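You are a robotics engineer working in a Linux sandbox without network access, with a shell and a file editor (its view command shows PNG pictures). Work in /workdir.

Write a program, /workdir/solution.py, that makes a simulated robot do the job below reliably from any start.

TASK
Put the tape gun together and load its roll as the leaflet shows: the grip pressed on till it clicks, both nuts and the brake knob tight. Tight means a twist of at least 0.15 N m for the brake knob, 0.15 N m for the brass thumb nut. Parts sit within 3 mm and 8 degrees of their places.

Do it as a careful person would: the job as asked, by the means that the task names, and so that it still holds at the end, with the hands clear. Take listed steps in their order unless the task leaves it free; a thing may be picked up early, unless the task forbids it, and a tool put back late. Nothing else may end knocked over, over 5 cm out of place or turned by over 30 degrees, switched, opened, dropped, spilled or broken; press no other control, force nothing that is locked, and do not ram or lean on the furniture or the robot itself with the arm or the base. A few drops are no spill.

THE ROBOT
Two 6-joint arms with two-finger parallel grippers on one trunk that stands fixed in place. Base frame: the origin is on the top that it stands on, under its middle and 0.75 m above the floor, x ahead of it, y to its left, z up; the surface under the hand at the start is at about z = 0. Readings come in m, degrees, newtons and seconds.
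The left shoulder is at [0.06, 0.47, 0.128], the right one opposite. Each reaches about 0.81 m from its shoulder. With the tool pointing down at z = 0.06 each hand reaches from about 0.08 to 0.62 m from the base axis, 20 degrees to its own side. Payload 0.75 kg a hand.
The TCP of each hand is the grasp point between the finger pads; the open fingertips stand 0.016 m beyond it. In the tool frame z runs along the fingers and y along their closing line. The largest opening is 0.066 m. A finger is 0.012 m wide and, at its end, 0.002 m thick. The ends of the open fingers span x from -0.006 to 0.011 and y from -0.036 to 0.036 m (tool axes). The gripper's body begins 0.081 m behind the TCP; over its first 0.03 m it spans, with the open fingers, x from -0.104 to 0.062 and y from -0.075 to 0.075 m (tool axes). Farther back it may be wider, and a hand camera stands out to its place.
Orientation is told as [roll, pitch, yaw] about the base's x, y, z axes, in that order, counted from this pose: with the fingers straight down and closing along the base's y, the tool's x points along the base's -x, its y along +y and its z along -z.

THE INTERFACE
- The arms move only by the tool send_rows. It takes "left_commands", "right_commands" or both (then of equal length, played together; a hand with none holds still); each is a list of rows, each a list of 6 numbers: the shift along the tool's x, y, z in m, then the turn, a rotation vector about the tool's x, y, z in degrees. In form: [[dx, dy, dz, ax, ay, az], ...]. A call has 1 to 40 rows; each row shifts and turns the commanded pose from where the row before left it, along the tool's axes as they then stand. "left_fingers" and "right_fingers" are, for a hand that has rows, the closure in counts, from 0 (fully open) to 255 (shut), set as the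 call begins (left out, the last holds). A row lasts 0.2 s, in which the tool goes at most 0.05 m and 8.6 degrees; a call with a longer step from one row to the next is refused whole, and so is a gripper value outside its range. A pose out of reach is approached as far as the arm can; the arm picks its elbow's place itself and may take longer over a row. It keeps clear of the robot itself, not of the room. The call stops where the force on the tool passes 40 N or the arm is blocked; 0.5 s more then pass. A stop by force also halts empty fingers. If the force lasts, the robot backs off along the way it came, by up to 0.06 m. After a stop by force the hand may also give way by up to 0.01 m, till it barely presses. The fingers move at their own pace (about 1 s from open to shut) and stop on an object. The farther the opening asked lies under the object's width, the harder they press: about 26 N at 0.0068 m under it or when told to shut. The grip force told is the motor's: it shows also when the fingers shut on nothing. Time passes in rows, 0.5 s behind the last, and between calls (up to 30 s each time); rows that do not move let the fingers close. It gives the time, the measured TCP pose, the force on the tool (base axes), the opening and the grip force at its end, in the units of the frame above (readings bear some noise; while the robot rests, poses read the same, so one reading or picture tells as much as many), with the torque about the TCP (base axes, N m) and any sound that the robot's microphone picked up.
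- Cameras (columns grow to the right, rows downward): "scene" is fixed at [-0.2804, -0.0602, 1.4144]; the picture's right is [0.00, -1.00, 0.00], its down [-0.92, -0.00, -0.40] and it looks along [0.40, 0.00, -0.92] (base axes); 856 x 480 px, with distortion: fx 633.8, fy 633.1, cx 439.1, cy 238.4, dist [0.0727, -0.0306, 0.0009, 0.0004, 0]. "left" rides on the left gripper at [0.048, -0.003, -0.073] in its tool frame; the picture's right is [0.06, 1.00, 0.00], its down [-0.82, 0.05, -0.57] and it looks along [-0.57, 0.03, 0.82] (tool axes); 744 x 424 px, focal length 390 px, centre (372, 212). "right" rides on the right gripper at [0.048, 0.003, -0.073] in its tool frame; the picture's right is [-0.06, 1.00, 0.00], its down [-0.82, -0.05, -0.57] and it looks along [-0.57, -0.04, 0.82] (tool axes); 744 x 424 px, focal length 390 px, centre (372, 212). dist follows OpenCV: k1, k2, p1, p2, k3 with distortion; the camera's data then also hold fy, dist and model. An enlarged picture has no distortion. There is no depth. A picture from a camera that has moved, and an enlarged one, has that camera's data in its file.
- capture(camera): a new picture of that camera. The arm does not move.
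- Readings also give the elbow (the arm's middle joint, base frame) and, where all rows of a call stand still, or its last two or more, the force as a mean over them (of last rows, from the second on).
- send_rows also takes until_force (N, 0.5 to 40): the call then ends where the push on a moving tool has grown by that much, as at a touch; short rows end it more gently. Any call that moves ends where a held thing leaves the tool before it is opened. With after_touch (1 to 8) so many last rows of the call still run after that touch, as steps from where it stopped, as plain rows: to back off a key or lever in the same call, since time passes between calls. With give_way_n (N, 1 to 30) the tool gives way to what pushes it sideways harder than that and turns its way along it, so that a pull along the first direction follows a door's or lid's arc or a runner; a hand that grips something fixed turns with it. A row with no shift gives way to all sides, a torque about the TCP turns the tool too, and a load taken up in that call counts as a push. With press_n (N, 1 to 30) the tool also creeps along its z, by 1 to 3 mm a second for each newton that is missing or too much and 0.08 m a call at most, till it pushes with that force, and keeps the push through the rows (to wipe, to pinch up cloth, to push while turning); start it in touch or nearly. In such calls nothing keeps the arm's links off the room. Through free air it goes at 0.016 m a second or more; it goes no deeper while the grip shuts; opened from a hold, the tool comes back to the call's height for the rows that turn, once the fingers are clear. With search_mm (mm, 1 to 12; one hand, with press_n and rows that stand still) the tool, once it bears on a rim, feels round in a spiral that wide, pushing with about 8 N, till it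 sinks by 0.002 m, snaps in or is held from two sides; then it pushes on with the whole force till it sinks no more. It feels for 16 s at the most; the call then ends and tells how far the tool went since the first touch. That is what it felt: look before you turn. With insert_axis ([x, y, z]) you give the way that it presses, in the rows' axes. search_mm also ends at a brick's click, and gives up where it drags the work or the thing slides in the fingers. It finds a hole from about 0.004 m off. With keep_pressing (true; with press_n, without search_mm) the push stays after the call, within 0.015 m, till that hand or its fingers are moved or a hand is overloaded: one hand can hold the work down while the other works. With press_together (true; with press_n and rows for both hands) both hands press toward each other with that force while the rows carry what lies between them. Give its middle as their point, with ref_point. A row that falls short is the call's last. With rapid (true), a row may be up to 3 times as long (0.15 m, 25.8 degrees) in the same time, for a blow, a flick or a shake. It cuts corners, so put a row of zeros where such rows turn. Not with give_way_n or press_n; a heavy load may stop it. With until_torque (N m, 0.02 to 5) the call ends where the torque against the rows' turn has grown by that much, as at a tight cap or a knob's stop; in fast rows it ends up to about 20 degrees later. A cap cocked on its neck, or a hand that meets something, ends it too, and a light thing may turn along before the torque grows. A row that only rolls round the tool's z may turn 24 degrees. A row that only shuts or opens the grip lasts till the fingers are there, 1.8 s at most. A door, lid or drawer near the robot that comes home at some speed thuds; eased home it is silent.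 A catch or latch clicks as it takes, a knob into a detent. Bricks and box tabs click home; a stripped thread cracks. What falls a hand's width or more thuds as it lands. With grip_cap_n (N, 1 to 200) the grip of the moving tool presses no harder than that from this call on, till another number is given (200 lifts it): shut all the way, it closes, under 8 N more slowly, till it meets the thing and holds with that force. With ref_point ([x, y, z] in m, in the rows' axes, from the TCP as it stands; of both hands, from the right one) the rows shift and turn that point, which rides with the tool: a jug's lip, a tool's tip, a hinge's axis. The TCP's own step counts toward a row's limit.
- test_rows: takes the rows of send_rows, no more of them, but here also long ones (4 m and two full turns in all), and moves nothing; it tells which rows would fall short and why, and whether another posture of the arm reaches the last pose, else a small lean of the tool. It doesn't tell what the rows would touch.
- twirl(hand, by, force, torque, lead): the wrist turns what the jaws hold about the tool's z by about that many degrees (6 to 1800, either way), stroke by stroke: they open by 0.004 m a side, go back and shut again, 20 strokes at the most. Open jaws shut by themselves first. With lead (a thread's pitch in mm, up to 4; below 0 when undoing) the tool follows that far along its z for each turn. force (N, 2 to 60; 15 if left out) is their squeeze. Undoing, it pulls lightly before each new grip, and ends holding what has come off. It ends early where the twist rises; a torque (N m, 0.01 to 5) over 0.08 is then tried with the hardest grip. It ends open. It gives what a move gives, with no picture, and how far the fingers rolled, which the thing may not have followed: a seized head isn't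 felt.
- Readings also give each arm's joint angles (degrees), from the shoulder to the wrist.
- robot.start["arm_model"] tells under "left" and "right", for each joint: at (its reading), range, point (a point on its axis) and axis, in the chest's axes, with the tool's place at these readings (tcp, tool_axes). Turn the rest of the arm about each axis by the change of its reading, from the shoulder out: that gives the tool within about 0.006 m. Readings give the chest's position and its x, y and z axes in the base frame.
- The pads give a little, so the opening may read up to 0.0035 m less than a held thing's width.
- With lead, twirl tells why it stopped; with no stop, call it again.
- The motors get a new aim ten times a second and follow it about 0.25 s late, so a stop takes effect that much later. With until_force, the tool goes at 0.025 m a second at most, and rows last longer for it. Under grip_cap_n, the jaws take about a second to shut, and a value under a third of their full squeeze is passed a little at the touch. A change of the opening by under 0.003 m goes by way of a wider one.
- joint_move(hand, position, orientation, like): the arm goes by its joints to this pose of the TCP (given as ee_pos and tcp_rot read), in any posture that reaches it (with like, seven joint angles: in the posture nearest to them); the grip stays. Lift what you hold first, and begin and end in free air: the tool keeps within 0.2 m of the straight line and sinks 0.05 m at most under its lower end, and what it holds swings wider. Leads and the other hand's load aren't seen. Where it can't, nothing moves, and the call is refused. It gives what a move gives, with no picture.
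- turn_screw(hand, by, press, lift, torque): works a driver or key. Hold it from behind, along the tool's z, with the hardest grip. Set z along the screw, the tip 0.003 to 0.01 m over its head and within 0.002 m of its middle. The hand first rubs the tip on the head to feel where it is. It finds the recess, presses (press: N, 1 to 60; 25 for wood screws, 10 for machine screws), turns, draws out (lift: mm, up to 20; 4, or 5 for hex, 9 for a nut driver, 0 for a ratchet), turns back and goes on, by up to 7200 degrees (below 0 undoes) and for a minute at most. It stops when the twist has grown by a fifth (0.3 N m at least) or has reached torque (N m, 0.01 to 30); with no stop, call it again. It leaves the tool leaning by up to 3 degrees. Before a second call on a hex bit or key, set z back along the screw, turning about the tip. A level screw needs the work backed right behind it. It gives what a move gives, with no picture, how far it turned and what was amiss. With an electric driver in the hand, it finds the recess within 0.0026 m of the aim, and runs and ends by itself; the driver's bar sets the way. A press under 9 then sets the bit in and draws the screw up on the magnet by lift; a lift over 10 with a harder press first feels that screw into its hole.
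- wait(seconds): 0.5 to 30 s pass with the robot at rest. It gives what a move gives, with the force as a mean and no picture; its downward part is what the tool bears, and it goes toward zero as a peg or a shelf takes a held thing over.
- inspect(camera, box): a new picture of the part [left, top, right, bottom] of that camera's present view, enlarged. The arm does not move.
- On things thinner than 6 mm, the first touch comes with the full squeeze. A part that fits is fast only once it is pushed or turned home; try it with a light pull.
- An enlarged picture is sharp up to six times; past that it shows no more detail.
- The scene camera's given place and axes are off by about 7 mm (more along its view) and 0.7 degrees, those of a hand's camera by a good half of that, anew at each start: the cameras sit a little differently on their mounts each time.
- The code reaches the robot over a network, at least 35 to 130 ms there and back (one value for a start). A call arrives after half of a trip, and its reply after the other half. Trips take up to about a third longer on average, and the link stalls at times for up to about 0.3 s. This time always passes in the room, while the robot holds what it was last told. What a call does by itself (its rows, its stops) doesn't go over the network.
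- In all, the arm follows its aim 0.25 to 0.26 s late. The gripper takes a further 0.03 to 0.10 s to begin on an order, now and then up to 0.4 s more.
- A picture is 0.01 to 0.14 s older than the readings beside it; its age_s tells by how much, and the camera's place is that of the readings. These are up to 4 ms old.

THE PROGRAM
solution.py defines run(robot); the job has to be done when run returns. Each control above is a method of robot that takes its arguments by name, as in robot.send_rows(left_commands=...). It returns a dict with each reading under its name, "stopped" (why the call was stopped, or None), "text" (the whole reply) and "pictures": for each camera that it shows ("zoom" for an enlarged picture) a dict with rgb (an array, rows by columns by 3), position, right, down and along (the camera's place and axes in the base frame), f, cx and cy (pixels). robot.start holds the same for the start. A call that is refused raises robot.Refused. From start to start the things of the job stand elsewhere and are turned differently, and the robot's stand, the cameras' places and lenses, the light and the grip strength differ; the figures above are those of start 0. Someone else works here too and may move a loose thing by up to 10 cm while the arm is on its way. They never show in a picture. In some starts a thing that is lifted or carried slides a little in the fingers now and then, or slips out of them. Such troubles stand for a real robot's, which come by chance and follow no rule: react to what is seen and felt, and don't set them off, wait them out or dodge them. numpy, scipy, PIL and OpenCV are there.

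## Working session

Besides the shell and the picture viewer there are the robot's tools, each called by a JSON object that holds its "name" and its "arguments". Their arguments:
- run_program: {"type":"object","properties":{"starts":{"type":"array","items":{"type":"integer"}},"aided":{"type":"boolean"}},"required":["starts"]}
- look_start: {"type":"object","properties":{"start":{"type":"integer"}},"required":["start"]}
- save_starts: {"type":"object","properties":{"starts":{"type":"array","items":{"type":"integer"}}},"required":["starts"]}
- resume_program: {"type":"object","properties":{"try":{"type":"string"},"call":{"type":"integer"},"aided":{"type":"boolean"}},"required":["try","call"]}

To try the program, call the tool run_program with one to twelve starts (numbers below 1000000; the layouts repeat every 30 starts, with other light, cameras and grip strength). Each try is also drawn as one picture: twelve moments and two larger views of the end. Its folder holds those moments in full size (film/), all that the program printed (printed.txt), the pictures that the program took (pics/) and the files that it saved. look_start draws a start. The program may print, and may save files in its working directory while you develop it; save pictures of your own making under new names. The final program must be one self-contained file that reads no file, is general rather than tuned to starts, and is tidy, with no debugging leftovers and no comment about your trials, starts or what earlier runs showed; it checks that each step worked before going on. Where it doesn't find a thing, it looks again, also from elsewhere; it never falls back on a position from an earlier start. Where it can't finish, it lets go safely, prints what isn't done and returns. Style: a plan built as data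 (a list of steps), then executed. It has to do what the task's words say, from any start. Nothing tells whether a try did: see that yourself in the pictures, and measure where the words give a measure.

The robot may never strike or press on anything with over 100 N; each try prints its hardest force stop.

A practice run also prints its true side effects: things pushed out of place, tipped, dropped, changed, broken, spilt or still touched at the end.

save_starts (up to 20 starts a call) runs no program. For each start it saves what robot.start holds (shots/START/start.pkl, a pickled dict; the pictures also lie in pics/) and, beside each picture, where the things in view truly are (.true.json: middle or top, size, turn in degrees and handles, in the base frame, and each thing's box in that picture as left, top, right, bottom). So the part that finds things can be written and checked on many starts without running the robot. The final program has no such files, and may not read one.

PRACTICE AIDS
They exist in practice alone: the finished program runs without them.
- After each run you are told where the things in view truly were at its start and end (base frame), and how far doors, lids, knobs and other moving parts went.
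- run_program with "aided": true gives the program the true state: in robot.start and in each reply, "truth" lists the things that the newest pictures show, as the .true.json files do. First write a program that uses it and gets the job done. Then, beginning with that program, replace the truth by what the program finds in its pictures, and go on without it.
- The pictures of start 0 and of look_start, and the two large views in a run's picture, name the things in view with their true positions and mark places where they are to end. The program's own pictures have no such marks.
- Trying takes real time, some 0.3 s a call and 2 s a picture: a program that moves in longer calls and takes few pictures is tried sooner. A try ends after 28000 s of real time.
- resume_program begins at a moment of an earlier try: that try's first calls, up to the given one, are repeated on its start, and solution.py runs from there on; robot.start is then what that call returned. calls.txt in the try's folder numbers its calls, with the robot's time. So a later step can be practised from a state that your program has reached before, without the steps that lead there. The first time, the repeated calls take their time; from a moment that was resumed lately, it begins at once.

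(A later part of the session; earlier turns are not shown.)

```bash
cd /workdir; cat dev/src/c_world.py
```

```text
# ------------------------------------------------------------------ sight

BENCH_END = 0.48       # beyond this stand the leaflet, with its drawings of the parts, and boxes
BOARD_TOP = 0.008      # the parts are laid out on grey boards; the bench is yellow


class View:
    """A picture of a hand's camera with the readings that go with it."""

    def __init__(self, hand, picture, opening):
        self.hand, self.opening = hand, opening
        self.image = picture["rgb"].astype(np.float32)
        self.image *= 80 / max(np.percentile(self.image[::4, ::4].mean(2), 75), 10)
        self.focus, self.centre = picture["f"], np.array([picture["cx"], picture["cy"]])
        u, _, v = np.linalg.svd(np.c_[picture["right"], picture["down"], picture["along"]])
        self.read_camera = pose(u @ v, picture["position"])
        self.fingers = [Finger(side, opening) for side in (-1, 1)]
        self.slopes = {}

    def pixels(self, points):
        return points[..., :2] / np.maximum(points[..., 2:], 1e-3) * self.focus + self.centre

    def holds(self, pixels, border=4):
        height, width = self.image.shape[:2]
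        u, v = pixels[..., 0], pixels[..., 1]
        return (u > border) & (u < width - border) & (v > border) & (v < height - border)

    def project(self, relative, rows):
        """Edge samples in the camera's axes, their pixels and their outward normals in the picture."""
        points = moved(relative, rows[:, :3])
        pixels = self.pixels(points)
        along = self.pixels(points + 0.1 * MM * rows[:, 3:6] @ relative[:3, :3].T) - pixels
        along /= np.linalg.norm(along, axis=1, keepdims=True) + 1e-12
        return points, pixels, np.c_[-along[:, 1], along[:, 0]]

    def colours(self, pixels, image=None):
        return cv2.remap(self.image if image is None else image, (pixels - 0.5).astype(np.float32), None,
                         cv2.INTER_LINEAR, borderMode=cv2.BORDER_REPLICATE)

    def painted(self, back, paint, spots):
        """At which of these spots a shape with this paint may stand."""
        ring = np.c_[circle(paint.radius, corners=6), np.full(6, paint.z)] * MM
        pixels = self.pixels(moved(back, spots[:, None] + ring))
        matching = [(paint.matches(self.colours(some)) & self.holds(some)).sum(1) >= 3
                    for some in np.array_split(pixels, len(pixels) // 20000 + 1) if len(some)]
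        return np.concatenate(matching + [np.zeros(0, bool)])

    def support(self, relative, rows, shifts, blur):
        """How well the edges agree with the picture at each of these shifts in the camera's axes."""
        if blur not in self.slopes:
            soft = cv2.GaussianBlur(self.image, None, blur)
            self.slopes[blur] = [cv2.Sobel(soft, cv2.CV_32F, 1 - k, k) * blur / 3 for k in (0, 1)]
        points, _, normals = self.project(relative, rows)
        pixels = self.pixels(points.astype(np.float32) + shifts[:, None].astype(np.float32))
        sideways, downward = (self.colours(pixels, slope) for slope in self.slopes[blur])
        inward = -sideways * normals[:, :1] - downward * normals[:, 1:]
        along = np.square(sideways * normals[:, 1:] - downward * normals[:, :1]).sum(2)
        tinted, across = (inward * rows[:, 6:9]).sum(2), np.square(inward).sum(2)
        signed = np.where(rows[:, 6:9].any(1), np.clip(tinted * np.abs(tinted) * 2, -across, across), across)
        evidence = (signed - along) / (across + along + 30) * self.holds(pixels)
        return evidence @ rows[:, 9] / (rows[:, 9].sum() + 5)

    def find_edges(self, pixels, normals, tints, reach):
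        """How far along each normal the likeliest edge lies; nan where there is none."""
        if not len(pixels):
            return np.zeros(0)
        coils = (tints == STEEL).all()
        reach = max(reach, 5) if coils else reach
        steps = np.arange(-reach - 2, reach + 2.01, 0.5)
        profile = 0
        for aside in (-1.2, 0, 1.2):
            grid = pixels[:, None] + aside * normals[:, None, ::-1] * (-1, 1) + steps[:, None] * normals[:, None]
            profile = profile + self.colours(grid) / 3
        change = (profile[:, :-4] + profile[:, 1:-3] - profile[:, 3:-1] - profile[:, 4:]) / 3
        strength = np.where(tints.any(1)[:, None] & ~coils, np.einsum("nsc,nc->ns", change, tints),
                            np.linalg.norm(change, axis=2))
        before, here, after, steps = strength[:, :-2], strength[:, 1:-1], strength[:, 2:], steps[3:-3]
        peaks = (here >= before) & (here > after) & (here > (6.5 if coils else 3))
        score = peaks * (np.exp(steps) if coils else np.sqrt(np.abs(here)) * np.exp(-0.5 * (steps / (0.8 * reach)) ** 2))
        best = np.arange(len(pixels)), score.argmax(1)
        finer = 0.25 * (before - after)[best] / np.minimum((before - 2 * here + after)[best], -1e-6)
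        return np.where(score[best] > 0, steps[best[1]] + finer, np.nan)


@dataclass
class Fit:
    """The filter's state after a picture, and for each thing how many edges are in sight and how many agree."""
    mean: np.ndarray
    spread: np.ndarray
    visible: dict
    agreeing: dict

    def shows(self, name, share, least=15):
        return self.agreeing[name] >= max(share * self.visible[name], least)

    def share(self):
        return sum(self.agreeing.values()) / max(sum(self.visible.values()), 1)

    def merit(self):
        return self.share() * sum(self.agreeing.values())


def sigmas(across, up, tilt, turn):
    """Standard deviations of a pose, from mm and degrees."""
    return np.array([across * MM, across * MM, up * MM, tilt * DEG, tilt * DEG, turn * DEG])


def resting(name):
    """How little is known of a thing that has just been spotted. The frame lies on the bench; the
    spring is too small to tell its distance by, so it is taken to stand on what lies round it."""
    if name == "frame":
        return sigmas(30, 0.05, 0.03, 5)
    return sigmas(8, 0.8 if part_of(name) == "spring" else 6, 0.5, 8 if shape_of(name).period else 0.01)


class World:
    """Where things are, and how the arms and cameras differ from their readings."""

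    def __init__(self):
        self.mean, self.spread = np.zeros(0), np.zeros((0, 0))
        self.slots, self.things, self.read_tool, self.given_mount = {}, {}, {}, {}

    def unknown(self, name, deviations):
        """Starts these entries of the state afresh."""
        if name not in self.slots:
            self.slots[name] = np.arange(len(deviations)) + len(self.mean)
            self.mean = np.pad(self.mean, (0, len(deviations)))
            self.spread = np.pad(self.spread, (0, len(deviations)))
        slot = self.slots[name]
        self.mean[slot] = self.spread[slot, :] = self.spread[:, slot] = 0
        self.loosen(name, deviations)

    def loosen(self, name, deviations):
        self.spread[self.slots[name], self.slots[name]] += np.square(deviations)

    def add_arm(self, hand, read_tool, view):
        self.read_tool[hand] = read_tool
        self.given_mount[hand] = inverse(read_tool) @ view.read_camera
        self.unknown((hand, "joints"), np.array([1.5, 1.5, 1.5, 3.5, 3, 3, 1.5]) * DEG)
        self.unknown((hand, "mount"), sigmas(4, 6, 0.5, 0.5))
        self.unknown((hand, "shake"), sigmas(0.15, 0.2, 0.04, 0.04))

    def put(self, name, parent, base, deviations):
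        """A thing is now at 'base' in its parent: a hand, another thing or, with None, the room."""
        self.things[name] = parent, base
        self.unknown(name, deviations)

    def parent(self, name):
        return self.things[name][0]

    def joint_errors(self, hand, q, mean):
        errors = mean[self.slots[hand, "joints"]]
        return errors[:6] + np.array([0, errors[6] * np.sin(q[1]), 0, 0, 0, 0])

    def tool(self, hand, mean=None):
        mean = self.mean if mean is None else mean
        q = joints_for(hand, self.read_tool[hand])
        true = forward(hand, q + self.joint_errors(hand, q, mean))
        return true @ inverse(forward(hand, q)) @ self.read_tool[hand] @ motion(mean[self.slots[hand, "shake"]])

    def reading_for(self, hand, tool):
        """What the readings say when the tool truly has this pose."""
        q = joints_for(hand, tool)
        return forward(hand, q - self.joint_errors(hand, q, self.mean))

    def mount(self, hand, mean):
        return self.given_mount[hand] @ motion(mean[self.slots[hand, "mount"]])

    def camera(self, hand, mean=None):
        mean = self.mean if mean is None else mean
        return self.tool(hand, mean) @ self.mount(hand, mean)

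    def local(self, name, mean=None):
        return self.things[name][1] @ motion((self.mean if mean is None else mean)[self.slots[name]])

    def place(self, name, mean=None):
        if name is None:
            return np.eye(4)
        if name in HANDS:
            return self.tool(name, mean)
        return self.place(self.parent(name), mean) @ self.local(name, mean)

    def attend(self, view):
        """Takes over the arm's readings from a picture."""
        self.read_tool[view.hand] = view.read_camera @ inverse(self.given_mount[view.hand])
        self.unknown((view.hand, "shake"), sigmas(0.15, 0.2, 0.04, 0.04))
        self.loosen((view.hand, "joints"), np.full(7, 0.01 * DEG))

    def behind_fingers(self, view, points, mean):
        """Which points, in the camera's axes, the fingers hide."""
        mount = self.mount(view.hand, mean)
        solids = [planes for finger in view.fingers for planes in (finger.planes, finger.root)]
        return blocked(solids, mount[:3, 3], moved(mount, points), 0.8 * MM, 0.8 * MM)

    def visible_edges(self, view, name, mean):
        camera = self.camera(view.hand, mean)
        relative = inverse(camera) @ self.place(name, mean)
        if name in HANDS:
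            rows = np.vstack([finger.rows for finger in view.fingers])
            return rows[view.holds(view.project(relative, rows)[1])]
        rows = shape_of(name).edges(inverse(relative)[:3, 3])
        points = moved(relative, rows[:, :3])
        seen = view.holds(view.pixels(points)) & ~self.behind_fingers(view, points, mean)
        for other in self.things:
            back = inverse(self.place(other, mean)) @ camera
            wider, higher = (-0.5 * MM, -0.3 * MM) if other == name else (1.0 * MM, -0.4 * MM)
            seen[seen] = ~blocked(shape_of(other).solids, back[:3, 3], moved(back, points[seen]), wider, higher)
        return rows[seen]

    def sensitivities(self, hand, names, mean):
        """How each thing moves before the camera (shift, turn) with each entry of the state."""
        def relatives(state):
            back = inverse(self.camera(hand, state))
            return [back @ self.place(name, state) for name in names]

        blocks = {(hand, "joints"), (hand, "mount"), (hand, "shake")}
        for name in names:
            while name in self.things:
                blocks.add(name)
                name = self.parent(name)
        undo = [inverse(matrix) for matrix in relatives(mean)]
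        result = np.zeros((len(names), 6, len(mean)))
        for entry in np.concatenate([self.slots[block] for block in blocks]):
            state = mean.copy()
            state[entry] += 1e-5
            for k, matrix in enumerate(relatives(state)):
                step = matrix @ undo[k]
                result[k, :, entry] = np.r_[step[:3, 3], step[2, 1], step[0, 2], step[1, 0]] / 1e-5
        return result

    def fit(self, view, names, reach=6, start=None):
        """Moves the state till the outlines of these things (a hand's name: its fingers) lie on the edges."""
        root = np.linalg.cholesky(self.spread + 1e-14 * np.eye(len(self.mean)))
        mean = self.mean.copy() if start is None else start.copy()
        for reach in [*np.geomspace(reach, 2.5, round(2 * np.log(reach))), 2.5]:
            targets, slopes = [], self.sensitivities(view.hand, names, mean) @ root
            back = inverse(self.camera(view.hand, mean))
            for name in names:
                rows = self.visible_edges(view, name, mean)
                _, pixels, normals = view.project(back @ self.place(name, mean), rows)
                found = view.find_edges(pixels, normals, rows[:, 6:9], max(reach, 3.5 * rows[:, 10].any()))
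                targets.append((rows, normals, (pixels * normals).sum(1) + found))
            for _ in range(3):
                white = np.linalg.solve(root, mean - self.mean)
                matrix, pull, misses = np.eye(len(mean)), white.copy(), []
                back = inverse(self.camera(view.hand, mean))
                for name, slope, (rows, normals, goal) in zip(names, slopes, targets):
                    points = moved(back @ self.place(name, mean), rows[:, :3])
                    miss = np.nan_to_num((view.pixels(points) * normals).sum(1) - goal, nan=1e3)
                    slack = rows[:, 10] * view.focus / points[:, 2]
                    misses.append(np.abs(miss) - slack)
                    push = np.c_[normals, -(normals * points[:, :2]).sum(1) / points[:, 2]] * view.focus / points[:, 2:]
                    push = np.c_[push, np.cross(points, push)]
                    weight = rows[:, 9] * np.isfinite(goal) / (1 + (miss / np.hypot(max(0.7, reach / 4), slack)) ** 2)
                    matrix += slope.T @ (push.T @ (push * weight[:, None])) @ slope
                    pull += slope.T @ (push.T @ (weight * miss))
                mean = mean - root @ np.linalg.solve(matrix, pull)
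        visible = {name: rows[:, 9].sum() for name, (rows, _, _) in zip(names, targets)}
        agreeing = {name: rows[miss < 1.2, 9].sum() for name, miss, (rows, _, _) in zip(names, misses, targets)}
        return Fit(mean, root @ np.linalg.solve(matrix, root.T), visible, agreeing)

    def accept(self, view, fit, share):
        """Takes in those things of a fit that show, and returns their names."""
        while True:
            shown = [name for name in fit.visible if fit.shows(name, share)]
            if len(shown) == len(fit.visible):
                self.mean, self.spread = fit.mean, fit.spread
            if len(shown) in (0, len(fit.visible)):
                return shown
            fit = self.fit(view, shown, 3, fit.mean)

    def track(self, view, names, reach=6, share=0.5):
        """Looks for these things where they are expected."""
        return self.accept(view, self.fit(view, names, reach), share)

    def follow(self, view, names, slide):
        """Tracks these things; if they agree badly, the first may have slid by about these deviations."""
        fit = self.fit(view, names, 8)
        if fit.share() < 0.8 and sum(fit.visible.values()) >= 15:
            self.loosen(names[0], slide)
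            steps = np.eye(len(self.mean))[self.slots[names[0]]] * slide[:, None]
            starts = [self.mean] + [self.mean + sign * step for step in steps if step.any() for sign in (1, -1, -2)]
            other = max((self.fit(view, names, 10, start) for start in starts), key=Fit.merit)
            fit = other if other.merit() > 1.2 * fit.merit() and other.share() > 0.7 else fit
        return self.accept(view, fit, 0.5) if fit.share() > 0.55 else []

    def find(self, view, names, anchor, span, turn):
        """Seeks the first of these things, by the look of one that is fixed to it, within span and turn."""
        link = inverse(self.place(anchor)) @ self.place(names[0])
        fits = [self.fit(view, names, 10, self.state_with(names[0], levelled(place @ link)))
                for place in self.candidates(view, anchor, levelled(self.place(anchor)), span, turn)]
        fits = [fit for fit in fits if fit.share() > 0.6 and fit.shows(anchor, 0.6)]
        return self.accept(view, max(fits, key=Fit.merit), 0.5) if fits else []

    def discover(self, view, names, around, span, turn=np.pi):
        """Looks afresh, near a place, for a loose thing with one of these names. Returns the one that fits best."""
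        best = 0, None, self
        for name in names:
            known = [around] if name in self.things and span < 0.05 else []
            for place in self.candidates(view, name, around, span, turn) + known:
                trial = copy.deepcopy(self)
                trial.things = {other: entry for other, entry in trial.things.items() if other not in names}
                base = at_height(place, self.ground(view, place)) if part_of(name) == "spring" else place
                trial.put(name, None, base, resting(name))
                fit = trial.fit(view, [name], 8, trial.state_with(name, place))
                trial.mean, trial.spread = fit.mean, fit.spread
                if fit.shows(name, 0.7, 26) and fit.share() > best[0] + 0.02 and not trial.taken(view, name):
                    best = fit.share(), name, trial
        vars(self).update(vars(best[2]))
        return best[1]

    def ground(self, view, place):
        """The height of what a small thing stands on, told by the colour round it."""
        points = moved(inverse(self.camera(view.hand)) @ place, np.c_[circle(12 * MM, corners=24), np.zeros(24)])
        red, _, blue = np.median(view.colours(view.pixels(points)[None])[0], axis=0)
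        return 0.0 if blue < 0.5 * red else BOARD_TOP

    def taken(self, view, name):
        """Whether a part's top is seen just where that of another is known to be."""
        back = inverse(self.camera(view.hand))
        tops = {other: (back @ self.place(other) @ shift(z=shape_of(other).height))[:3, 3] for other in self.things}
        ray = tops.pop(name)
        return any(np.linalg.norm(np.cross(ray, top)) < 8 * MM * np.linalg.norm(ray)
                   for other, top in tops.items() if other != "frame")

    def state_with(self, name, place):
        """The state in which this thing has that place in the room."""
        parent, base = self.things[name]
        change = inverse(self.place(parent) @ base) @ place
        state = self.mean.copy()
        state[self.slots[name]] = np.r_[change[:3, 3], rotation_vector(change)]
        return state

    def candidates(self, view, name, around, span, turn, most=4):
        """The places that best match the picture, within span and turn of an upright place."""
        shape = shape_of(name)
        grain = np.clip(shape.radius / 12, 1 * MM, 4 * MM)
        back = inverse(self.camera(view.hand))
        blur = max(0.7, round(0.7 * grain * view.focus / np.linalg.norm((back @ around)[:3, 3]), 1))
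        line = np.arange(-span, span + grain / 2, grain)
        spots = around[:3, 3] + np.stack(np.meshgrid(line, line, [0]), -1).reshape(-1, 3)
        spots = spots[spots[:, 0] < BENCH_END]
        spots = spots[view.painted(back, shape.paint, spots)]
        reach = min(turn, shape.period / 2)
        turns = np.linspace(-reach, reach, 2 * int(np.ceil(reach * shape.radius / (2.2 * grain))) + 1)
        tiles = np.round((spots[:, :2] - around[:2, 3]) / 0.05) @ (1, 100)
        found = []
        for tile in np.unique(tiles):
            some = spots[tiles == tile]
            for angle in turns + heading(around):
                guess = upright(some.mean(0), angle)
                rows = shape.edges(inverse(back @ guess)[:3, 3])
                rows = rows[::len(rows) // 90 + 1]
                rows = rows[~blocked(shape.solids, inverse(back @ guess)[:3, 3], rows[:, :3], -0.5 * MM, -0.3 * MM)]
                scores = view.support(back @ guess, rows, (some - guess[:3, 3]) @ back[:3, :3].T, blur)
                found.append((scores.max(), upright(some[scores.argmax()], angle)))
        best = []
        for score, place in sorted(found, key=lambda entry: -entry[0]):
            if score > 0.12 and all(np.linalg.norm((place - other)[:2]) > 0.4 or distance(place, other) > 3 * grain
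                                    for other in best) and len(best) < most:
                best.append(place)
        return best
```

```bash
cd /workdir; cat dev/src/d_arm.py; cat dev/chk.py
```

```text
# ----------------------------------------------------------------- motion

SAG = 0.024            # how far under its aim the tool may stay on the way up
STILL = [0.0] * 6
GIVE = np.array([0, 4, 2.5, 0, 0, 0]) * 1e-3           # how the joints yield to a light push, in radians for a N m
SHAKE = np.array([0.25, 0, -0.5, 0.6, 0.7, 0]) * DEG   # joint swings that just overcome the friction


class Arm:
    """Moves one soft arm. Goals are true poses of the tool; 'aim' is what the motors are told."""

    def __init__(self, robot, world, hand, arms, sounds):
        self.robot, self.world, self.hand, self.arms, self.sounds = robot, world, hand, arms, sounds
        self.take(robot.start)
        self.lose_aim()
        world.add_arm(hand, self.read, View(hand, robot.start["pictures"][hand], self.opening))

    def take(self, reply):
        rotation = Rotation.from_euler("xyz", reply[f"{self.hand}_tcp_rot"], degrees=True).as_matrix()
        self.read = self.world.read_tool[self.hand] = pose(rotation, reply[f"{self.hand}_ee_pos"]) @ DOWN
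        self.opening, self.reply = reply[f"{self.hand}_gripper_width"], reply

    def listen(self, reply):
        for line in reply.get("text", "").splitlines():
            if line.startswith("heard"):
                self.sounds += re.findall(r"\w+", line)
        return reply

    def lose_aim(self):
        self.aim, self.aim_known, self.unpressed = self.read, False, None

    def tool(self):
        return self.world.tool(self.hand)

    def view(self):
        picture = self.listen(self.robot.capture(camera=self.hand))["pictures"][self.hand]
        self.last_view = View(self.hand, picture, self.opening)
        self.world.attend(self.last_view)
        return self.last_view

    def send(self, rows, opening=None, **options):
        """Plays rows and returns why they were stopped, if so; a stop leaves both arms aiming at where they are."""
        if opening is not None:
            options[f"{self.hand}_fingers"] = int(np.clip(round(255 * (1 - opening / FULL_OPENING)), 0, 255))
        reply = self.listen(self.robot.send_rows(**{f"{self.hand}_commands": rows}, **options))
        for arm in self.arms.values() if reply["stopped"] else [self]:
            arm.take(reply)
            if reply["stopped"] or "press_n" in options:
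                arm.lose_aim()
        return reply["stopped"]

    def play(self, aims, stride=0.04, rest=1, opening=None):
        """Leads the aim through these poses."""
        rows = []
        for aim in aims:
            step = inverse(self.aim) @ aim
            count = int(max(np.linalg.norm(step[:3, 3]) / stride, np.linalg.norm(rotation_vector(step)) / (8 * DEG))) + 1
            start = self.aim
            for share in np.arange(1, count + 1) / count:
                following = between(start, aim, share)
                step, self.aim = inverse(self.aim) @ following, following
                rows.append(np.r_[step[:3, 3], rotation_vector(step) / DEG].tolist())
        rows += [STILL] * rest
        for first in range(0, len(rows), 40):
            if self.send(rows[first:first + 40], opening):
                raise Trouble(f"the {self.hand} arm was stopped: {self.reply['stopped']}")

    def set_fingers(self, opening):
        self.send([STILL], opening)

    def reachable(self, aim):
        """The pose, lowered as far as the arm needs to get there."""
        for drop in np.arange(0, 0.1, 0.003):
            if within_reach(self.hand, shift(z=-drop) @ aim, elbow=22):
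                return shift(z=-drop) @ aim
        raise Trouble(f"a place is out of the {self.hand} arm's reach")

    def travel(self, goal, floor, opening=None):
        """Goes up to the floor's height if under it, across, and down to the goal."""
        if self.tool()[2, 3] < floor - 4 * MM and distance(self.tool(), goal) > 5 * MM:
            self.lift(floor - self.tool()[2, 3], stride=0.03)
        start, end = self.aim, self.reachable(self.world.reading_for(self.hand, goal))
        first, last = joints_for(self.hand, start), joints_for(self.hand, end)
        count = int(max(distance(start, end) / 0.035, np.abs(last - first).max() / (7 * DEG))) + 1
        way = []
        for share in np.linspace(0, 1, count + 1):
            aim = pose(forward(self.hand, first + share * (last - first))[:3, :3], between(start, end, share)[:3, 3])
            way.append(self.reachable(at_height(aim, max(aim[2, 3], floor + SAG))))
        self.play(way + [end], stride=0.045, rest=2, opening=opening)
        if not self.aim_known:
            angles = Rotation.from_matrix((end @ DOWN)[:3, :3]).as_euler("xyz", degrees=True)
            self.take(self.robot.joint_move(hand=self.hand, position=end[:3, 3].tolist(), orientation=angles.tolist(),
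                                            like=self.reply[f"{self.hand}_joint angles"]))
            self.aim_known = True

    def miss(self, goal):
        """The shift and the turn, in the room's axes, that the tool lacks."""
        wanted = self.world.reading_for(self.hand, goal)
        return wanted[:3, 3] - self.read[:3, 3], rotation_vector(wanted @ inverse(self.read))

    def steered(self, goal, rise, gain=0.8):
        """The aim, raised by so much and corrected for what the tool lacks sideways and in its turn."""
        offset, turn = self.miss(goal)
        wanted = self.world.reading_for(self.hand, goal)
        aside = self.aim[:2, 3] + gain * offset[:2] - wanted[:2, 3]
        aside *= min(1, 9 * MM / (np.linalg.norm(aside) + 1e-9))
        spin = rotation_vector(motion([0, 0, 0, *gain * turn * (np.abs(turn) > 0.3 * DEG)]) @ self.aim @ inverse(wanted))
        spin *= min(1, 4 * DEG / (np.linalg.norm(spin) + 1e-9))
        rotation = (motion([0, 0, 0, *spin]) @ wanted)[:3, :3]
        return self.reachable(pose(rotation, [*wanted[:2, 3] + aside, self.aim[2, 3] + rise]))

    def approach(self, goal, stride=0.02):
        """A short straight move that allows for how the tool has been trailing its aim."""
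        self.play([self.steered(goal, self.miss(goal)[0][2], gain=1)], stride)

    def settle(self, goal, across=0.6 * MM, up=1.5 * MM, tries=8):
        """Creeps onto the goal."""
        for attempt in range(tries):
            offset, turn = self.miss(goal)
            if np.linalg.norm(offset[:2]) < across and abs(offset[2]) < up and np.linalg.norm(turn) < 0.8 * DEG:
                return
            if offset[2] < -up and self.bearing():
                return
            stuck = attempt > 0 and abs(offset[2]) > up
            aim = self.steered(goal, 0.6 * offset[2] + stuck * np.sign(offset[2]) * 1.5 * MM)
            self.shake(aim) if attempt else self.play([aim])

    def shake(self, aim):
        """Ends on this aim after a fading shake, which frees the joints from their friction."""
        joints = joints_for(self.hand, aim)
        self.play([forward(self.hand, joints + swing * SHAKE) for swing in (1, -1, 0.75, -0.75, 0.5, -0.5, 0.25)] + [aim])

    def push(self):
        """How far the aim lies under the tool; each mm beyond the first few presses with about 0.4 N."""
        return self.read[2, 3] - self.aim[2, 3]

    def support(self):
        """The force with which something holds the tool up."""
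        return self.reply[f"{self.hand}_ft_force"][2]

    def bearing(self):
        return self.support() > 6 or self.push() > 14 * MM

    def sink(self, goal, enough, step):
        """Goes down the goal's vertical till it is only so high above it or is held up; returns that height."""
        while True:
            height = -self.miss(goal)[0][2]
            if height <= enough or self.bearing():
                return height
            self.play([self.steered(goal, -min(step, max(height - enough, 2 * MM)), gain=0.7)], stride=6 * MM)

    def bear_down(self, force):
        """Presses so hard on what the fingertips touch: straight down, so that it is not pushed aside."""
        joints = joints_for(self.hand, self.aim)
        heights = [(forward(self.hand, joints + step) @ shift(z=TIP_Z))[2, 3] for step in 1e-4 * np.eye(7, 6)]
        levers = (np.array(heights[:6]) - heights[6]) / 1e-4
        self.unpressed = self.aim
        for _ in range(2):
            joints = joints - max(0, force - self.support()) * levers * GIVE
            self.play([forward(self.hand, joints)], stride=5 * MM)

    def ease_off(self):
        """Takes back that push, if any, and reads the arm at rest."""
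        if self.unpressed is not None:
            self.play([self.unpressed], stride=5 * MM)
            self.unpressed = None
        self.send([STILL] * 2)

    def wrist(self):
        return joints_for(self.hand, self.aim)[5]

    def roll(self, angle, stride=23 * DEG, **options):
        """Turns the tool about its own axis, clockwise from above, and returns how far it got."""
        count, before, aim = int(abs(angle) / stride) + 1, joints_for(self.hand, self.read)[5], self.aim
        stopped = self.send([[0, 0, 0, 0, 0, angle / count / DEG]] * count + [STILL] * 2, **options)
        if not stopped:
            self.aim = aim @ about_z(angle)
            return angle
        if "torque" not in stopped:
            raise Trouble(f"the {self.hand} arm was stopped: {stopped}")
        angle = joints_for(self.hand, self.read)[5] - before
        self.play([aim @ about_z(angle)])
        return angle

    def twist(self):
        """The torque that resists a clockwise turn."""
        return self.reply[f"{self.hand}_wrist_torque"][2]

    def lift(self, height, stride=0.012):
        """Goes straight up by at least so much."""
        top = self.read[2, 3] + height
        for _ in range(3):
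            self.play([self.reachable(at_height(self.aim, max(top + SAG, self.aim[2, 3] + top - self.read[2, 3])))],
                      stride)
            if self.read[2, 3] > top - 2 * MM:
                return


"""offline helpers: replay a picture of a run against the state saved before a step"""
exec(open('/workdir/dev/core.py').read())
def load_world(run, k):
    w = World(); vars(w).update(pickle.load(open(f'/workdir/runs/{run}/state_{k}.pkl', 'rb'))[0]); return w
def load_view(run, call, opening=FULL_OPENING):
    calls = [int(l.split()[0]) for l in open(f'/workdir/runs/{run}/calls.txt') if 'capture' in l]
    fs = sorted((f for f in glob.glob(f'/workdir/runs/{run}/pics/*.json') if '/000_' not in f and 'true' not in f), key=lambda f: int(f.split('/')[-1].split('_')[0]))
    f = fs[calls.index(call)]; p = json.load(open(f)); p['rgb'] = cv2.imread(f[:-4] + 'png')[..., ::-1]
    return View(f.split('_')[-1][:-5], p, opening)
def bright(v): return (255 * np.clip(v.image / 190, 0, 1) ** 0.7).astype('uint8')
def recs(run):
    out = []
    with open(f'/workdir/runs/{run}/rec.pkl', 'rb') as f:
        while True:
            try: out.append(pickle.load(f))
            except EOFError: return out
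def rec_world(r):
    w = World(); vars(w).update(r[4]); w.spread = np.zeros((len(w.mean),) * 2); return w
def crop(w, v, name, half=16, size=190, dots=True, label=''):
    rel = inverse(w.camera(v.hand)) @ w.place(name); c = moved(rel, np.array([[0, 0, shape_of(name).height / 2]]))[0]
    p = v.pixels(c); k = size / 2 / (half * MM * v.focus / c[2])
    im = cv2.warpAffine(bright(v), np.array([[k, 0, size / 2 - k * (p[0] - .5)], [0, k, size / 2 - k * (p[1] - .5)]]), (size, size), flags=cv2.INTER_CUBIC)
    rows = w.visible_edges(v, name, w.mean)
    if dots and len(rows):
        _, px, n = v.project(rel, rows); f = v.find_edges(px, n, rows[:, 6:9], 2.5)
        for q, e in zip(px, f): cv2.circle(im, tuple((((q - p) * k + size / 2) * 8).round().astype(int)), 8, (0, 255, 0) if abs(e) < 1.2 else (255, 0, 255), -1, cv2.LINE_AA, 3)
    cv2.putText(im, label, (2, size - 4), 0, 0.4, (255, 255, 255), 1); return im
def grid(ims, n):
    ims = ims + [ims[0] * 0] * (-len(ims) % n); cv2.imwrite('/tmp/s.png', np.vstack([np.hstack(ims[i:i + n]) for i in range(0, len(ims), n)])[..., ::-1])
import functools
recs = functools.lru_cache(None)(recs)
@functools.lru_cache(None)
def states(run): return sorted(((lambda s: (s[3], s[0]))(pickle.load(open(f, 'rb'))) for f in glob.glob(f'/workdir/runs/{run}/state_*.pkl')), key=lambda s: s[0])
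def world_at(run, call):
    """the world as it was just before this picture, with approximate spread"""
    r = [r for r in recs(run) if r[0] < call][-1]; w = rec_world(copy.deepcopy(r)); s = [s for n, s in states(run) if n <= call][-1]
    n = len(s['mean']); w.spread = np.eye(len(w.mean)) * 1e-7; w.spread[:n, :n] = s['spread']; return w
def pick_cases(kind, runs):
    out = []
    for run in runs:
        L = open(f'/workdir/runs/{run}/log.txt').read().split('\n')
        for a, b in zip(L, L[1:]):
            m = re.match(r'(\d+) \d+s +discover (\w+) (.*?) (True|False)', b); t = re.search(r'travel \w+ \[(.*?)\]', a)
            if m and t and kind_of(m[3]) == kind:
                g = np.array(t[1].split(), float) * MM
                if g[2] < 0.15: out.append((run, int(m[1]), m[3], shift(g[0], g[1], g[2] - above_tips(m[3]) - 0.04 - (3.5 if kind == 'nut' and run < '029' else hold_of(m[3]).tips) * MM - TIP_Z), m[4]))
    return out
RUNS = [f'020_start{s}' for s in range(30, 42)]
```

```bash
cd /workdir; cat dev/src/a_geometry.py; cat dev/hooks.py; cat dev/lg.sh; grep -n "STEP\|PRINT" runs/031_start67/log.txt | head -60
```

```text
"""Puts the tape gun together as its leaflet shows.

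The hand cameras match the outlines of known shapes. One Kalman filter holds
the places of all things together with the errors of the arms' joints and of
the cameras' mounts. The job is a list of steps (PLAN), each checked by sight
or by feel before the next begins. Lengths are in metres, in shapes in mm.
"""
import copy
import re
from dataclasses import dataclass
from itertools import chain

import cv2
import numpy as np
from scipy.spatial import ConvexHull
from scipy.spatial.transform import Rotation

MM = 0.001
DEG = np.pi / 180
HANDS = ("right", "left")
SIDE = {"left": 1, "right": -1}
OTHER = {"left": "right", "right": "left"}


class Trouble(Exception):
    """A step did not work out."""


# ------------------------------------------------------------------ poses

def pose(rotation=np.eye(3), position=(0, 0, 0)):
    matrix = np.eye(4)
    matrix[:3, :3] = rotation
    matrix[:3, 3] = position
    return matrix


def shift(x=0.0, y=0.0, z=0.0):
    return pose(position=(x, y, z))


def about_z(angle):
    c, s = np.cos(angle), np.sin(angle)
    return np.array([[c, -s, 0, 0], [s, c, 0, 0], [0, 0, 1, 0], [0, 0, 0, 1]])


def about_y(angle):
    c, s = np.cos(angle), np.sin(angle)
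    return np.array([[c, 0, s, 0], [0, 1, 0, 0], [-s, 0, c, 0], [0, 0, 0, 1]])


def motion(six):
    """The pose made of a shift and a rotation vector."""
    return pose(cv2.Rodrigues(np.array(six[3:], float))[0], six[:3])


def rotation_vector(matrix):
    return Rotation.from_matrix(matrix[:3, :3]).as_rotvec()


def inverse(matrix):
    back = matrix[:3, :3].T
    return pose(back, -back @ matrix[:3, 3])


def moved(matrix, points):
    return points @ matrix[:3, :3].T + matrix[:3, 3]


def heading(matrix):
    """The turn about the vertical, taken from the y axis: right for things and for tools."""
    return np.arctan2(-matrix[0, 1], matrix[1, 1])


def distance(a, b):
    """How far apart two poses are, seen from above."""
    return np.linalg.norm(a[:2, 3] - b[:2, 3])


def lean(matrix):
    return np.arccos(np.clip(abs(matrix[2, 2]), 0, 1))


def wrapped(angle, period=2 * np.pi):
    return (angle + period / 2) % period - period / 2


def upright(position, yaw):
    return shift(*position) @ about_z(yaw)


def levelled(matrix):
    return upright(matrix[:3, 3], heading(matrix))


def between(a, b, share):
    turned = a[:3, :3] @ cv2.Rodrigues(rotation_vector(inverse(a) @ b) * share)[0]
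    return pose(turned, a[:3, 3] + share * (b[:3, 3] - a[:3, 3]))


def turned_about(point, vector):
    return shift(*point) @ motion([0, 0, 0, *vector]) @ shift(*-np.asarray(point))


def at_height(matrix, z):
    return shift(z=z - matrix[2, 3]) @ matrix


DOWN = pose(np.diag([-1.0, 1.0, -1.0]))


# ------------------------------------------------------------- kinematics

UPPER_ARM = (0.0595, 0.0, 0.3)
FOREARM = 0.3
HAND_LENGTH = 0.2
FULL_OPENING = 0.066
TIP_Z = 0.016          # the fingertips beyond the TCP
TIP_X = 0.003          # the middle of their width


def shoulder(hand):
    return np.array([0.06, 0.47 * SIDE[hand], 0.128])


def forward(hand, q):
    return (shift(*shoulder(hand)) @ about_z(q[0]) @ about_y(q[1]) @ shift(*UPPER_ARM) @ about_y(q[2])
            @ shift(z=FOREARM) @ about_z(q[3]) @ about_y(q[4]) @ about_z(q[5]) @ shift(z=HAND_LENGTH))


def joints_for(hand, tool):
    """The joints with the elbow up; beyond reach, those of the stretched arm."""
    wrist = (tool @ shift(z=-HAND_LENGTH))[:3, 3] - shoulder(hand)
    upper, kink = np.linalg.norm(UPPER_ARM), np.arctan2(UPPER_ARM[0], UPPER_ARM[2])
    bend = np.arccos(np.clip((wrist @ wrist - upper ** 2 - FOREARM ** 2) / (2 * upper * FOREARM), -1, 1))
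    waist = np.arctan2(wrist[1], wrist[0])
    lift = (np.arctan2(np.hypot(*wrist[:2]), wrist[2]) - kink
            - np.arctan2(FOREARM * np.sin(bend), upper + FOREARM * np.cos(bend)))
    rest = (about_z(waist) @ about_y(lift + bend + kink)).T @ tool
    return np.array([waist, lift, bend + kink, np.arctan2(rest[1, 2], rest[0, 2]),
                     np.arccos(np.clip(rest[2, 2], -1, 1)), np.arctan2(rest[2, 1], -rest[2, 0])])


def within_reach(hand, tool, elbow=36):
    q = joints_for(hand, tool) / DEG
    return q[2] > elbow and 15 < q[4] < 120 and abs(q[5]) < 168 and abs(q[3]) < 80



# ======== development harness
import pickle, os, time, traceback
np.set_printoptions(precision=1, suppress=True, linewidth=200)
TRUE = {'tape gun frame': ('frame', (-77, 54)), 'red grip shell': ('grip', (0, 0)), 'white guide roller': ('guide roller', (0, 0)), 'black press roller': ('press roller', (0, 0)), 'yellow tape wiper': ('wiper', (11, 0)), 'blue side bar': ('side bar', (5, -10)), 'brass thumb nut': ('nut', (0, 0)), 'green brake washer': ('washer', (0, 0)), 'orange roll hub': ('hub', (0, 0)), 'brown tape roll': ('roll', (0, 0)), 'white retaining disc': ('disc', (0, 0)), 'brake spring': ('spring', (0, 0)), 'brake knob': ('knob', (0, 0))}
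class Spy:
    def __init__(s, robot): s.r = robot; s.start = robot.start; s.Refused = robot.Refused; s.n = 0; s.t = 0; s.truth = None; s.log = open('log.txt', 'w', buffering=1); os.makedirs('ov', exist_ok=True)
    def __getattr__(s, name):
        def call(**k):
            s.n += 1; r = getattr(s.r, name)(**k); s.t = r.get('time', s.t)
            if name in ('capture', 'inspect'): s.truth = r.get('truth')
            if r.get('stopped') or 'heard' in r.get('text', '') or 'sound' in r.get('text', ''): note('  !', name, r.get('stopped'), [l for l in r['text'].split('\n') if 'heard' in l or 'sound' in l])
            return r
        return call
SPY = None
import re
def note(*a): _print(re.sub(r'(?<=\S)  +', ' ', ' '.join(map(str, [SPY.n, '%.0fs' % SPY.t, *a]))).replace('[ ', '[').replace(' ]', ']').replace("'", ''), file=SPY.log)
def truth_of(world, name):
    c = [t for t in SPY.truth or [] if t['name'] in TRUE and TRUE[t['name']][0] == kind_of(part_of(name))]
    if not c or name not in world.things: return ''
    P = world.place(name); t = min(c, key=lambda t: np.linalg.norm(np.array(t['centre'][:2]) - P[:2, 3])); o = TRUE[t['name']][1]
    T = upright((*t['centre'][:2], t['foot_top_z'][0]), t['yaw'] * DEG) @ shift(o[0] * MM, o[1] * MM)
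    return f" est-true {(P[:3, 3] - T[:3, 3]) / MM} tilt est {lean(P) / DEG:.1f} true {t.get('tilt')} yaw {t['yaw']}"
def wrap(cls, name, after):
    f = getattr(cls, name)
    def g(self, *a, **k):
        r = f(self, *a, **k); after(self, r, *a, **k); return r
    setattr(cls, name, g)
LAST = {}
def keep_fit(self, r, view, names, *a, **k): LAST.update({n: '%.2f/%d' % (r.agreeing[n] / max(r.visible[n], 1), r.agreeing[n]) for n in names}); LAST['fits'] = LAST.get('fits', 0) + 1
wrap(World, 'fit', keep_fit)
def snap(self, view, names, label):
    names = [n for n in names if n in self.things or n in HANDS]
    cv2.imwrite(f'ov/{SPY.n:04d}_{label}.jpg', overlay(self, view, names, label=f'{SPY.n} {label}')[..., ::-1], [1, 88])
def record(world, view, names):
    with open('rec.pkl', 'ab') as f: pickle.dump((SPY.n, view.hand, view.opening, list(names), {k: v for k, v in vars(world).items() if k != 'spread'}, [t for t in SPY.truth or [] if t['name'] in TRUE]), f)
_accept = World.accept
def accept(self, view, fit, share):
    names = list(fit.visible); r = _accept(self, view, fit, share); record(self, view, r)
    note('  track', view.hand, 'fits', LAST.pop('fits', 0), ', '.join('%s%s %.2f/%d' % ('' if n in r else '~', n, fit.agreeing[n] / max(fit.visible[n], 1), fit.agreeing[n]) for n in names if fit.visible[n] >= 10 or n == names[0]))
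    for n in dict.fromkeys([names[0], names[-1]]):
        if n in self.things:
            L = self.local(n); note('      ', n, 'in', self.parent(n), L[:3, 3] / MM, 'tiltxy', L[:2, 2] / DEG, 'yaw %.1f' % (heading(L) / DEG), truth_of(self, n))
    snap(self, view, names + [n for n in self.things if self.parent(n) == view.hand and n not in names], 'track')
    return r
World.accept = accept
def after_find(self, r, view, names, *a, **k):
    name = r or names[0]; rivals = [LAST.pop(n, None) for n in names]
    if r: self.fit(view, [name], 3); record(self, view, [name])
    note('  discover', view.hand, name, bool(r), LAST.get(name) if r else rivals, self.place(name)[:3, 3] / MM if r else '', truth_of(self, name) if r else ''); LAST.pop('fits', 0)
    snap(self, view, [name], 'find_' + name.replace(' ', ''))
wrap(World, 'discover', after_find)
wrap(World, 'find', lambda self, r, *a, **k: r or note('  find FAILED'))
wrap(Arm, 'roll', lambda self, r, angle, *a, **k: note('  roll %.0f of %.0f wrist %.0f twist %.2f' % (r / DEG, angle / DEG, self.wrist() / DEG, self.twist()), 'F', np.array(self.reply[self.hand + '_ft_force']), 'w', round(self.opening / MM, 1)))
wrap(Job, 'snug_up', lambda self, r, name, friction: (note('SNUG', name, 'net %.2f friction %.2f' % (r, friction)), REPORT.append('%s twist %.2f' % (name, r))))
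wrap(Job, 'lower', lambda self, r, hand, name, seat: note('LOWERED', name, 'height %.1f' % (r / MM)))
wrap(Arm, 'shake', lambda self, r, aim: VERBOSE and note('  shake'))
REPORT = []
def arm_state(self, goal):
    o, t = self.miss(goal); return f"miss {o / MM} turn {t / DEG} push {self.push() / MM:.1f} aside {(self.aim - self.read)[:2, 3] / MM} w {self.opening / MM:.1f} F {np.array(self.reply[self.hand + '_ft_force'])}"
for _n in ('settle', 'sink', 'approach'): wrap(Arm, _n, lambda self, r, goal, *a, _n=_n, **k: note('  ' + _n, arm_state(self, goal)))
_steered = Arm.steered
def steered(self, goal, *a, **k):
    if VERBOSE: note('        .', arm_state(self, goal))
    return _steered(self, goal, *a, **k)
Arm.steered = steered
wrap(Arm, 'set_fingers', lambda self, r, w: note('  fingers', round(w / MM, 1), '->', round(self.opening / MM, 1), self.reply[self.hand + '_finger_force']))
wrap(Arm, 'lift', lambda self, r, h, *a, **k: note('  lift', round(h / MM), 'z', round(self.read[2, 3] / MM, 1), 'push', round(self.push() / MM, 1)))
wrap(Arm, 'travel', lambda self, r, goal, floor, *a: note('  travel', self.hand, goal[:3, 3] / MM, 'yaw %.0f floor %.0f' % (heading(goal) / DEG, floor / MM), 'miss', self.miss(goal)[0] / MM))
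def cal(self, r, hand): note('CAL', hand, np.round(self.world.mean[self.world.slots[hand, 'joints']] / DEG, 2).tolist(), np.round(self.world.mean[self.world.slots[hand, 'mount']] / sigmas(1, 1, 1, 1), 2).tolist())
wrap(Job, 'calibrate', cal)
def dump(job, label):
    pickle.dump((vars(job.world), {h: (a.aim, a.aim_known) for h, a in job.arms.items()}, {k: v for k, v in vars(job).items() if k not in ('robot', 'world', 'arms')}, SPY.n), open(f'state_{label}.pkl', 'wb'))
def restore(robot, path):
    w, aims, rest, n = pickle.load(open(path, 'rb')); job = Job.__new__(Job); job.world = World(); vars(job.world).update(w); job.sounds = ["snap"]; job.failed_grips = []; job.disturbed = set(); vars(job).update(rest); job.arms = {}; SPY.n = n
    reply = robot.wait(seconds=0.5)
    for h in HANDS:
        a = job.arms[h] = Arm.__new__(Arm); a.robot, a.world, a.hand, a.sounds, a.arms = robot, job.world, h, job.sounds, job.arms; a.take(reply); a.aim, a.aim_known = aims[h]; a.unpressed = None
    return job
_print = print
def print(*a): note('PRINT', *a); _print(SPY.n, *a)
def run(robot):
    global SPY
    SPY = robot = Spy(robot)
    try:
        job = restore(robot, RESUME) if RESUME else Job(robot)
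        if 'custom' in globals(): return custom(job)
        for k, step in enumerate(PLAN):
            if k in STEPS:
                dump(job, k); note('STEP', k, step.title)
                if not carry_out(job, step, (Trouble, robot.Refused)): print('GAVE UP at', k, step.title); break
        else: dump(job, max(STEPS) + 1); print('done, t %.0f' % SPY.t, *REPORT)
        cal(job, 0, 'left'); cal(job, 0, 'right')
        if WITHDRAW: job.withdraw()
    except Exception:
        note(traceback.format_exc()); _print(traceback.format_exc()[-700:])
wrap(Arm, 'bear_down', lambda self, r, f: note('HOLD', arm_state(self, self.world.place('frame') @ GRIP_END)))
#!/bin/bash
# lg.sh run from to [width]
awk -v a=$2 -v b=$3 '$1>=a && $1<=b' /workdir/runs/$1/log.txt | sed -E 's/ [0-9]+s / /; s/tiltxy //; s/est-true/e-t/; s/tilt est/tl/' | cut -c1-${4:-150}
1:0 0s STEP 0 measure the right arms errors
26:15 36s STEP 1 look over the right side
41:17 40s STEP 2 measure the left arms errors
67:30 74s STEP 3 look over the left side
74:32 77s STEP 4 press the grip on
115:83 152s STEP 5 put the guide roller on
164:135 214s STEP 6 put the press roller on
211:193 298s STEP 7 put the wiper on
282:276 402s STEP 8 put the side bar on
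324:320 456s STEP 9 start the first nut
372:379 538s STEP 10 tighten the first nut
477:476 708s STEP 11 start the second nut
525:537 779s STEP 12 tighten the second nut
628:623 930s STEP 13 put the brake washer on
669:674 1002s STEP 14 put the hub on
710:726 1071s STEP 15 load the roll
730:749 1104s PRINT load the roll: the frame is not where it was
762:791 1162s PRINT load the roll: the frame is not where it was
794:836 1225s PRINT load the roll: the frame is not where it was
826:875 1274s PRINT load the roll: the frame is not where it was
858:922 1340s PRINT load the roll: the frame is not where it was
890:966 1401s PRINT load the roll: the frame is not where it was
922:1004 1450s PRINT load the roll: the frame is not where it was
954:1043 1499s PRINT load the roll: the frame is not where it was
955:1043 1499s PRINT GAVE UP at 15 load the roll
```

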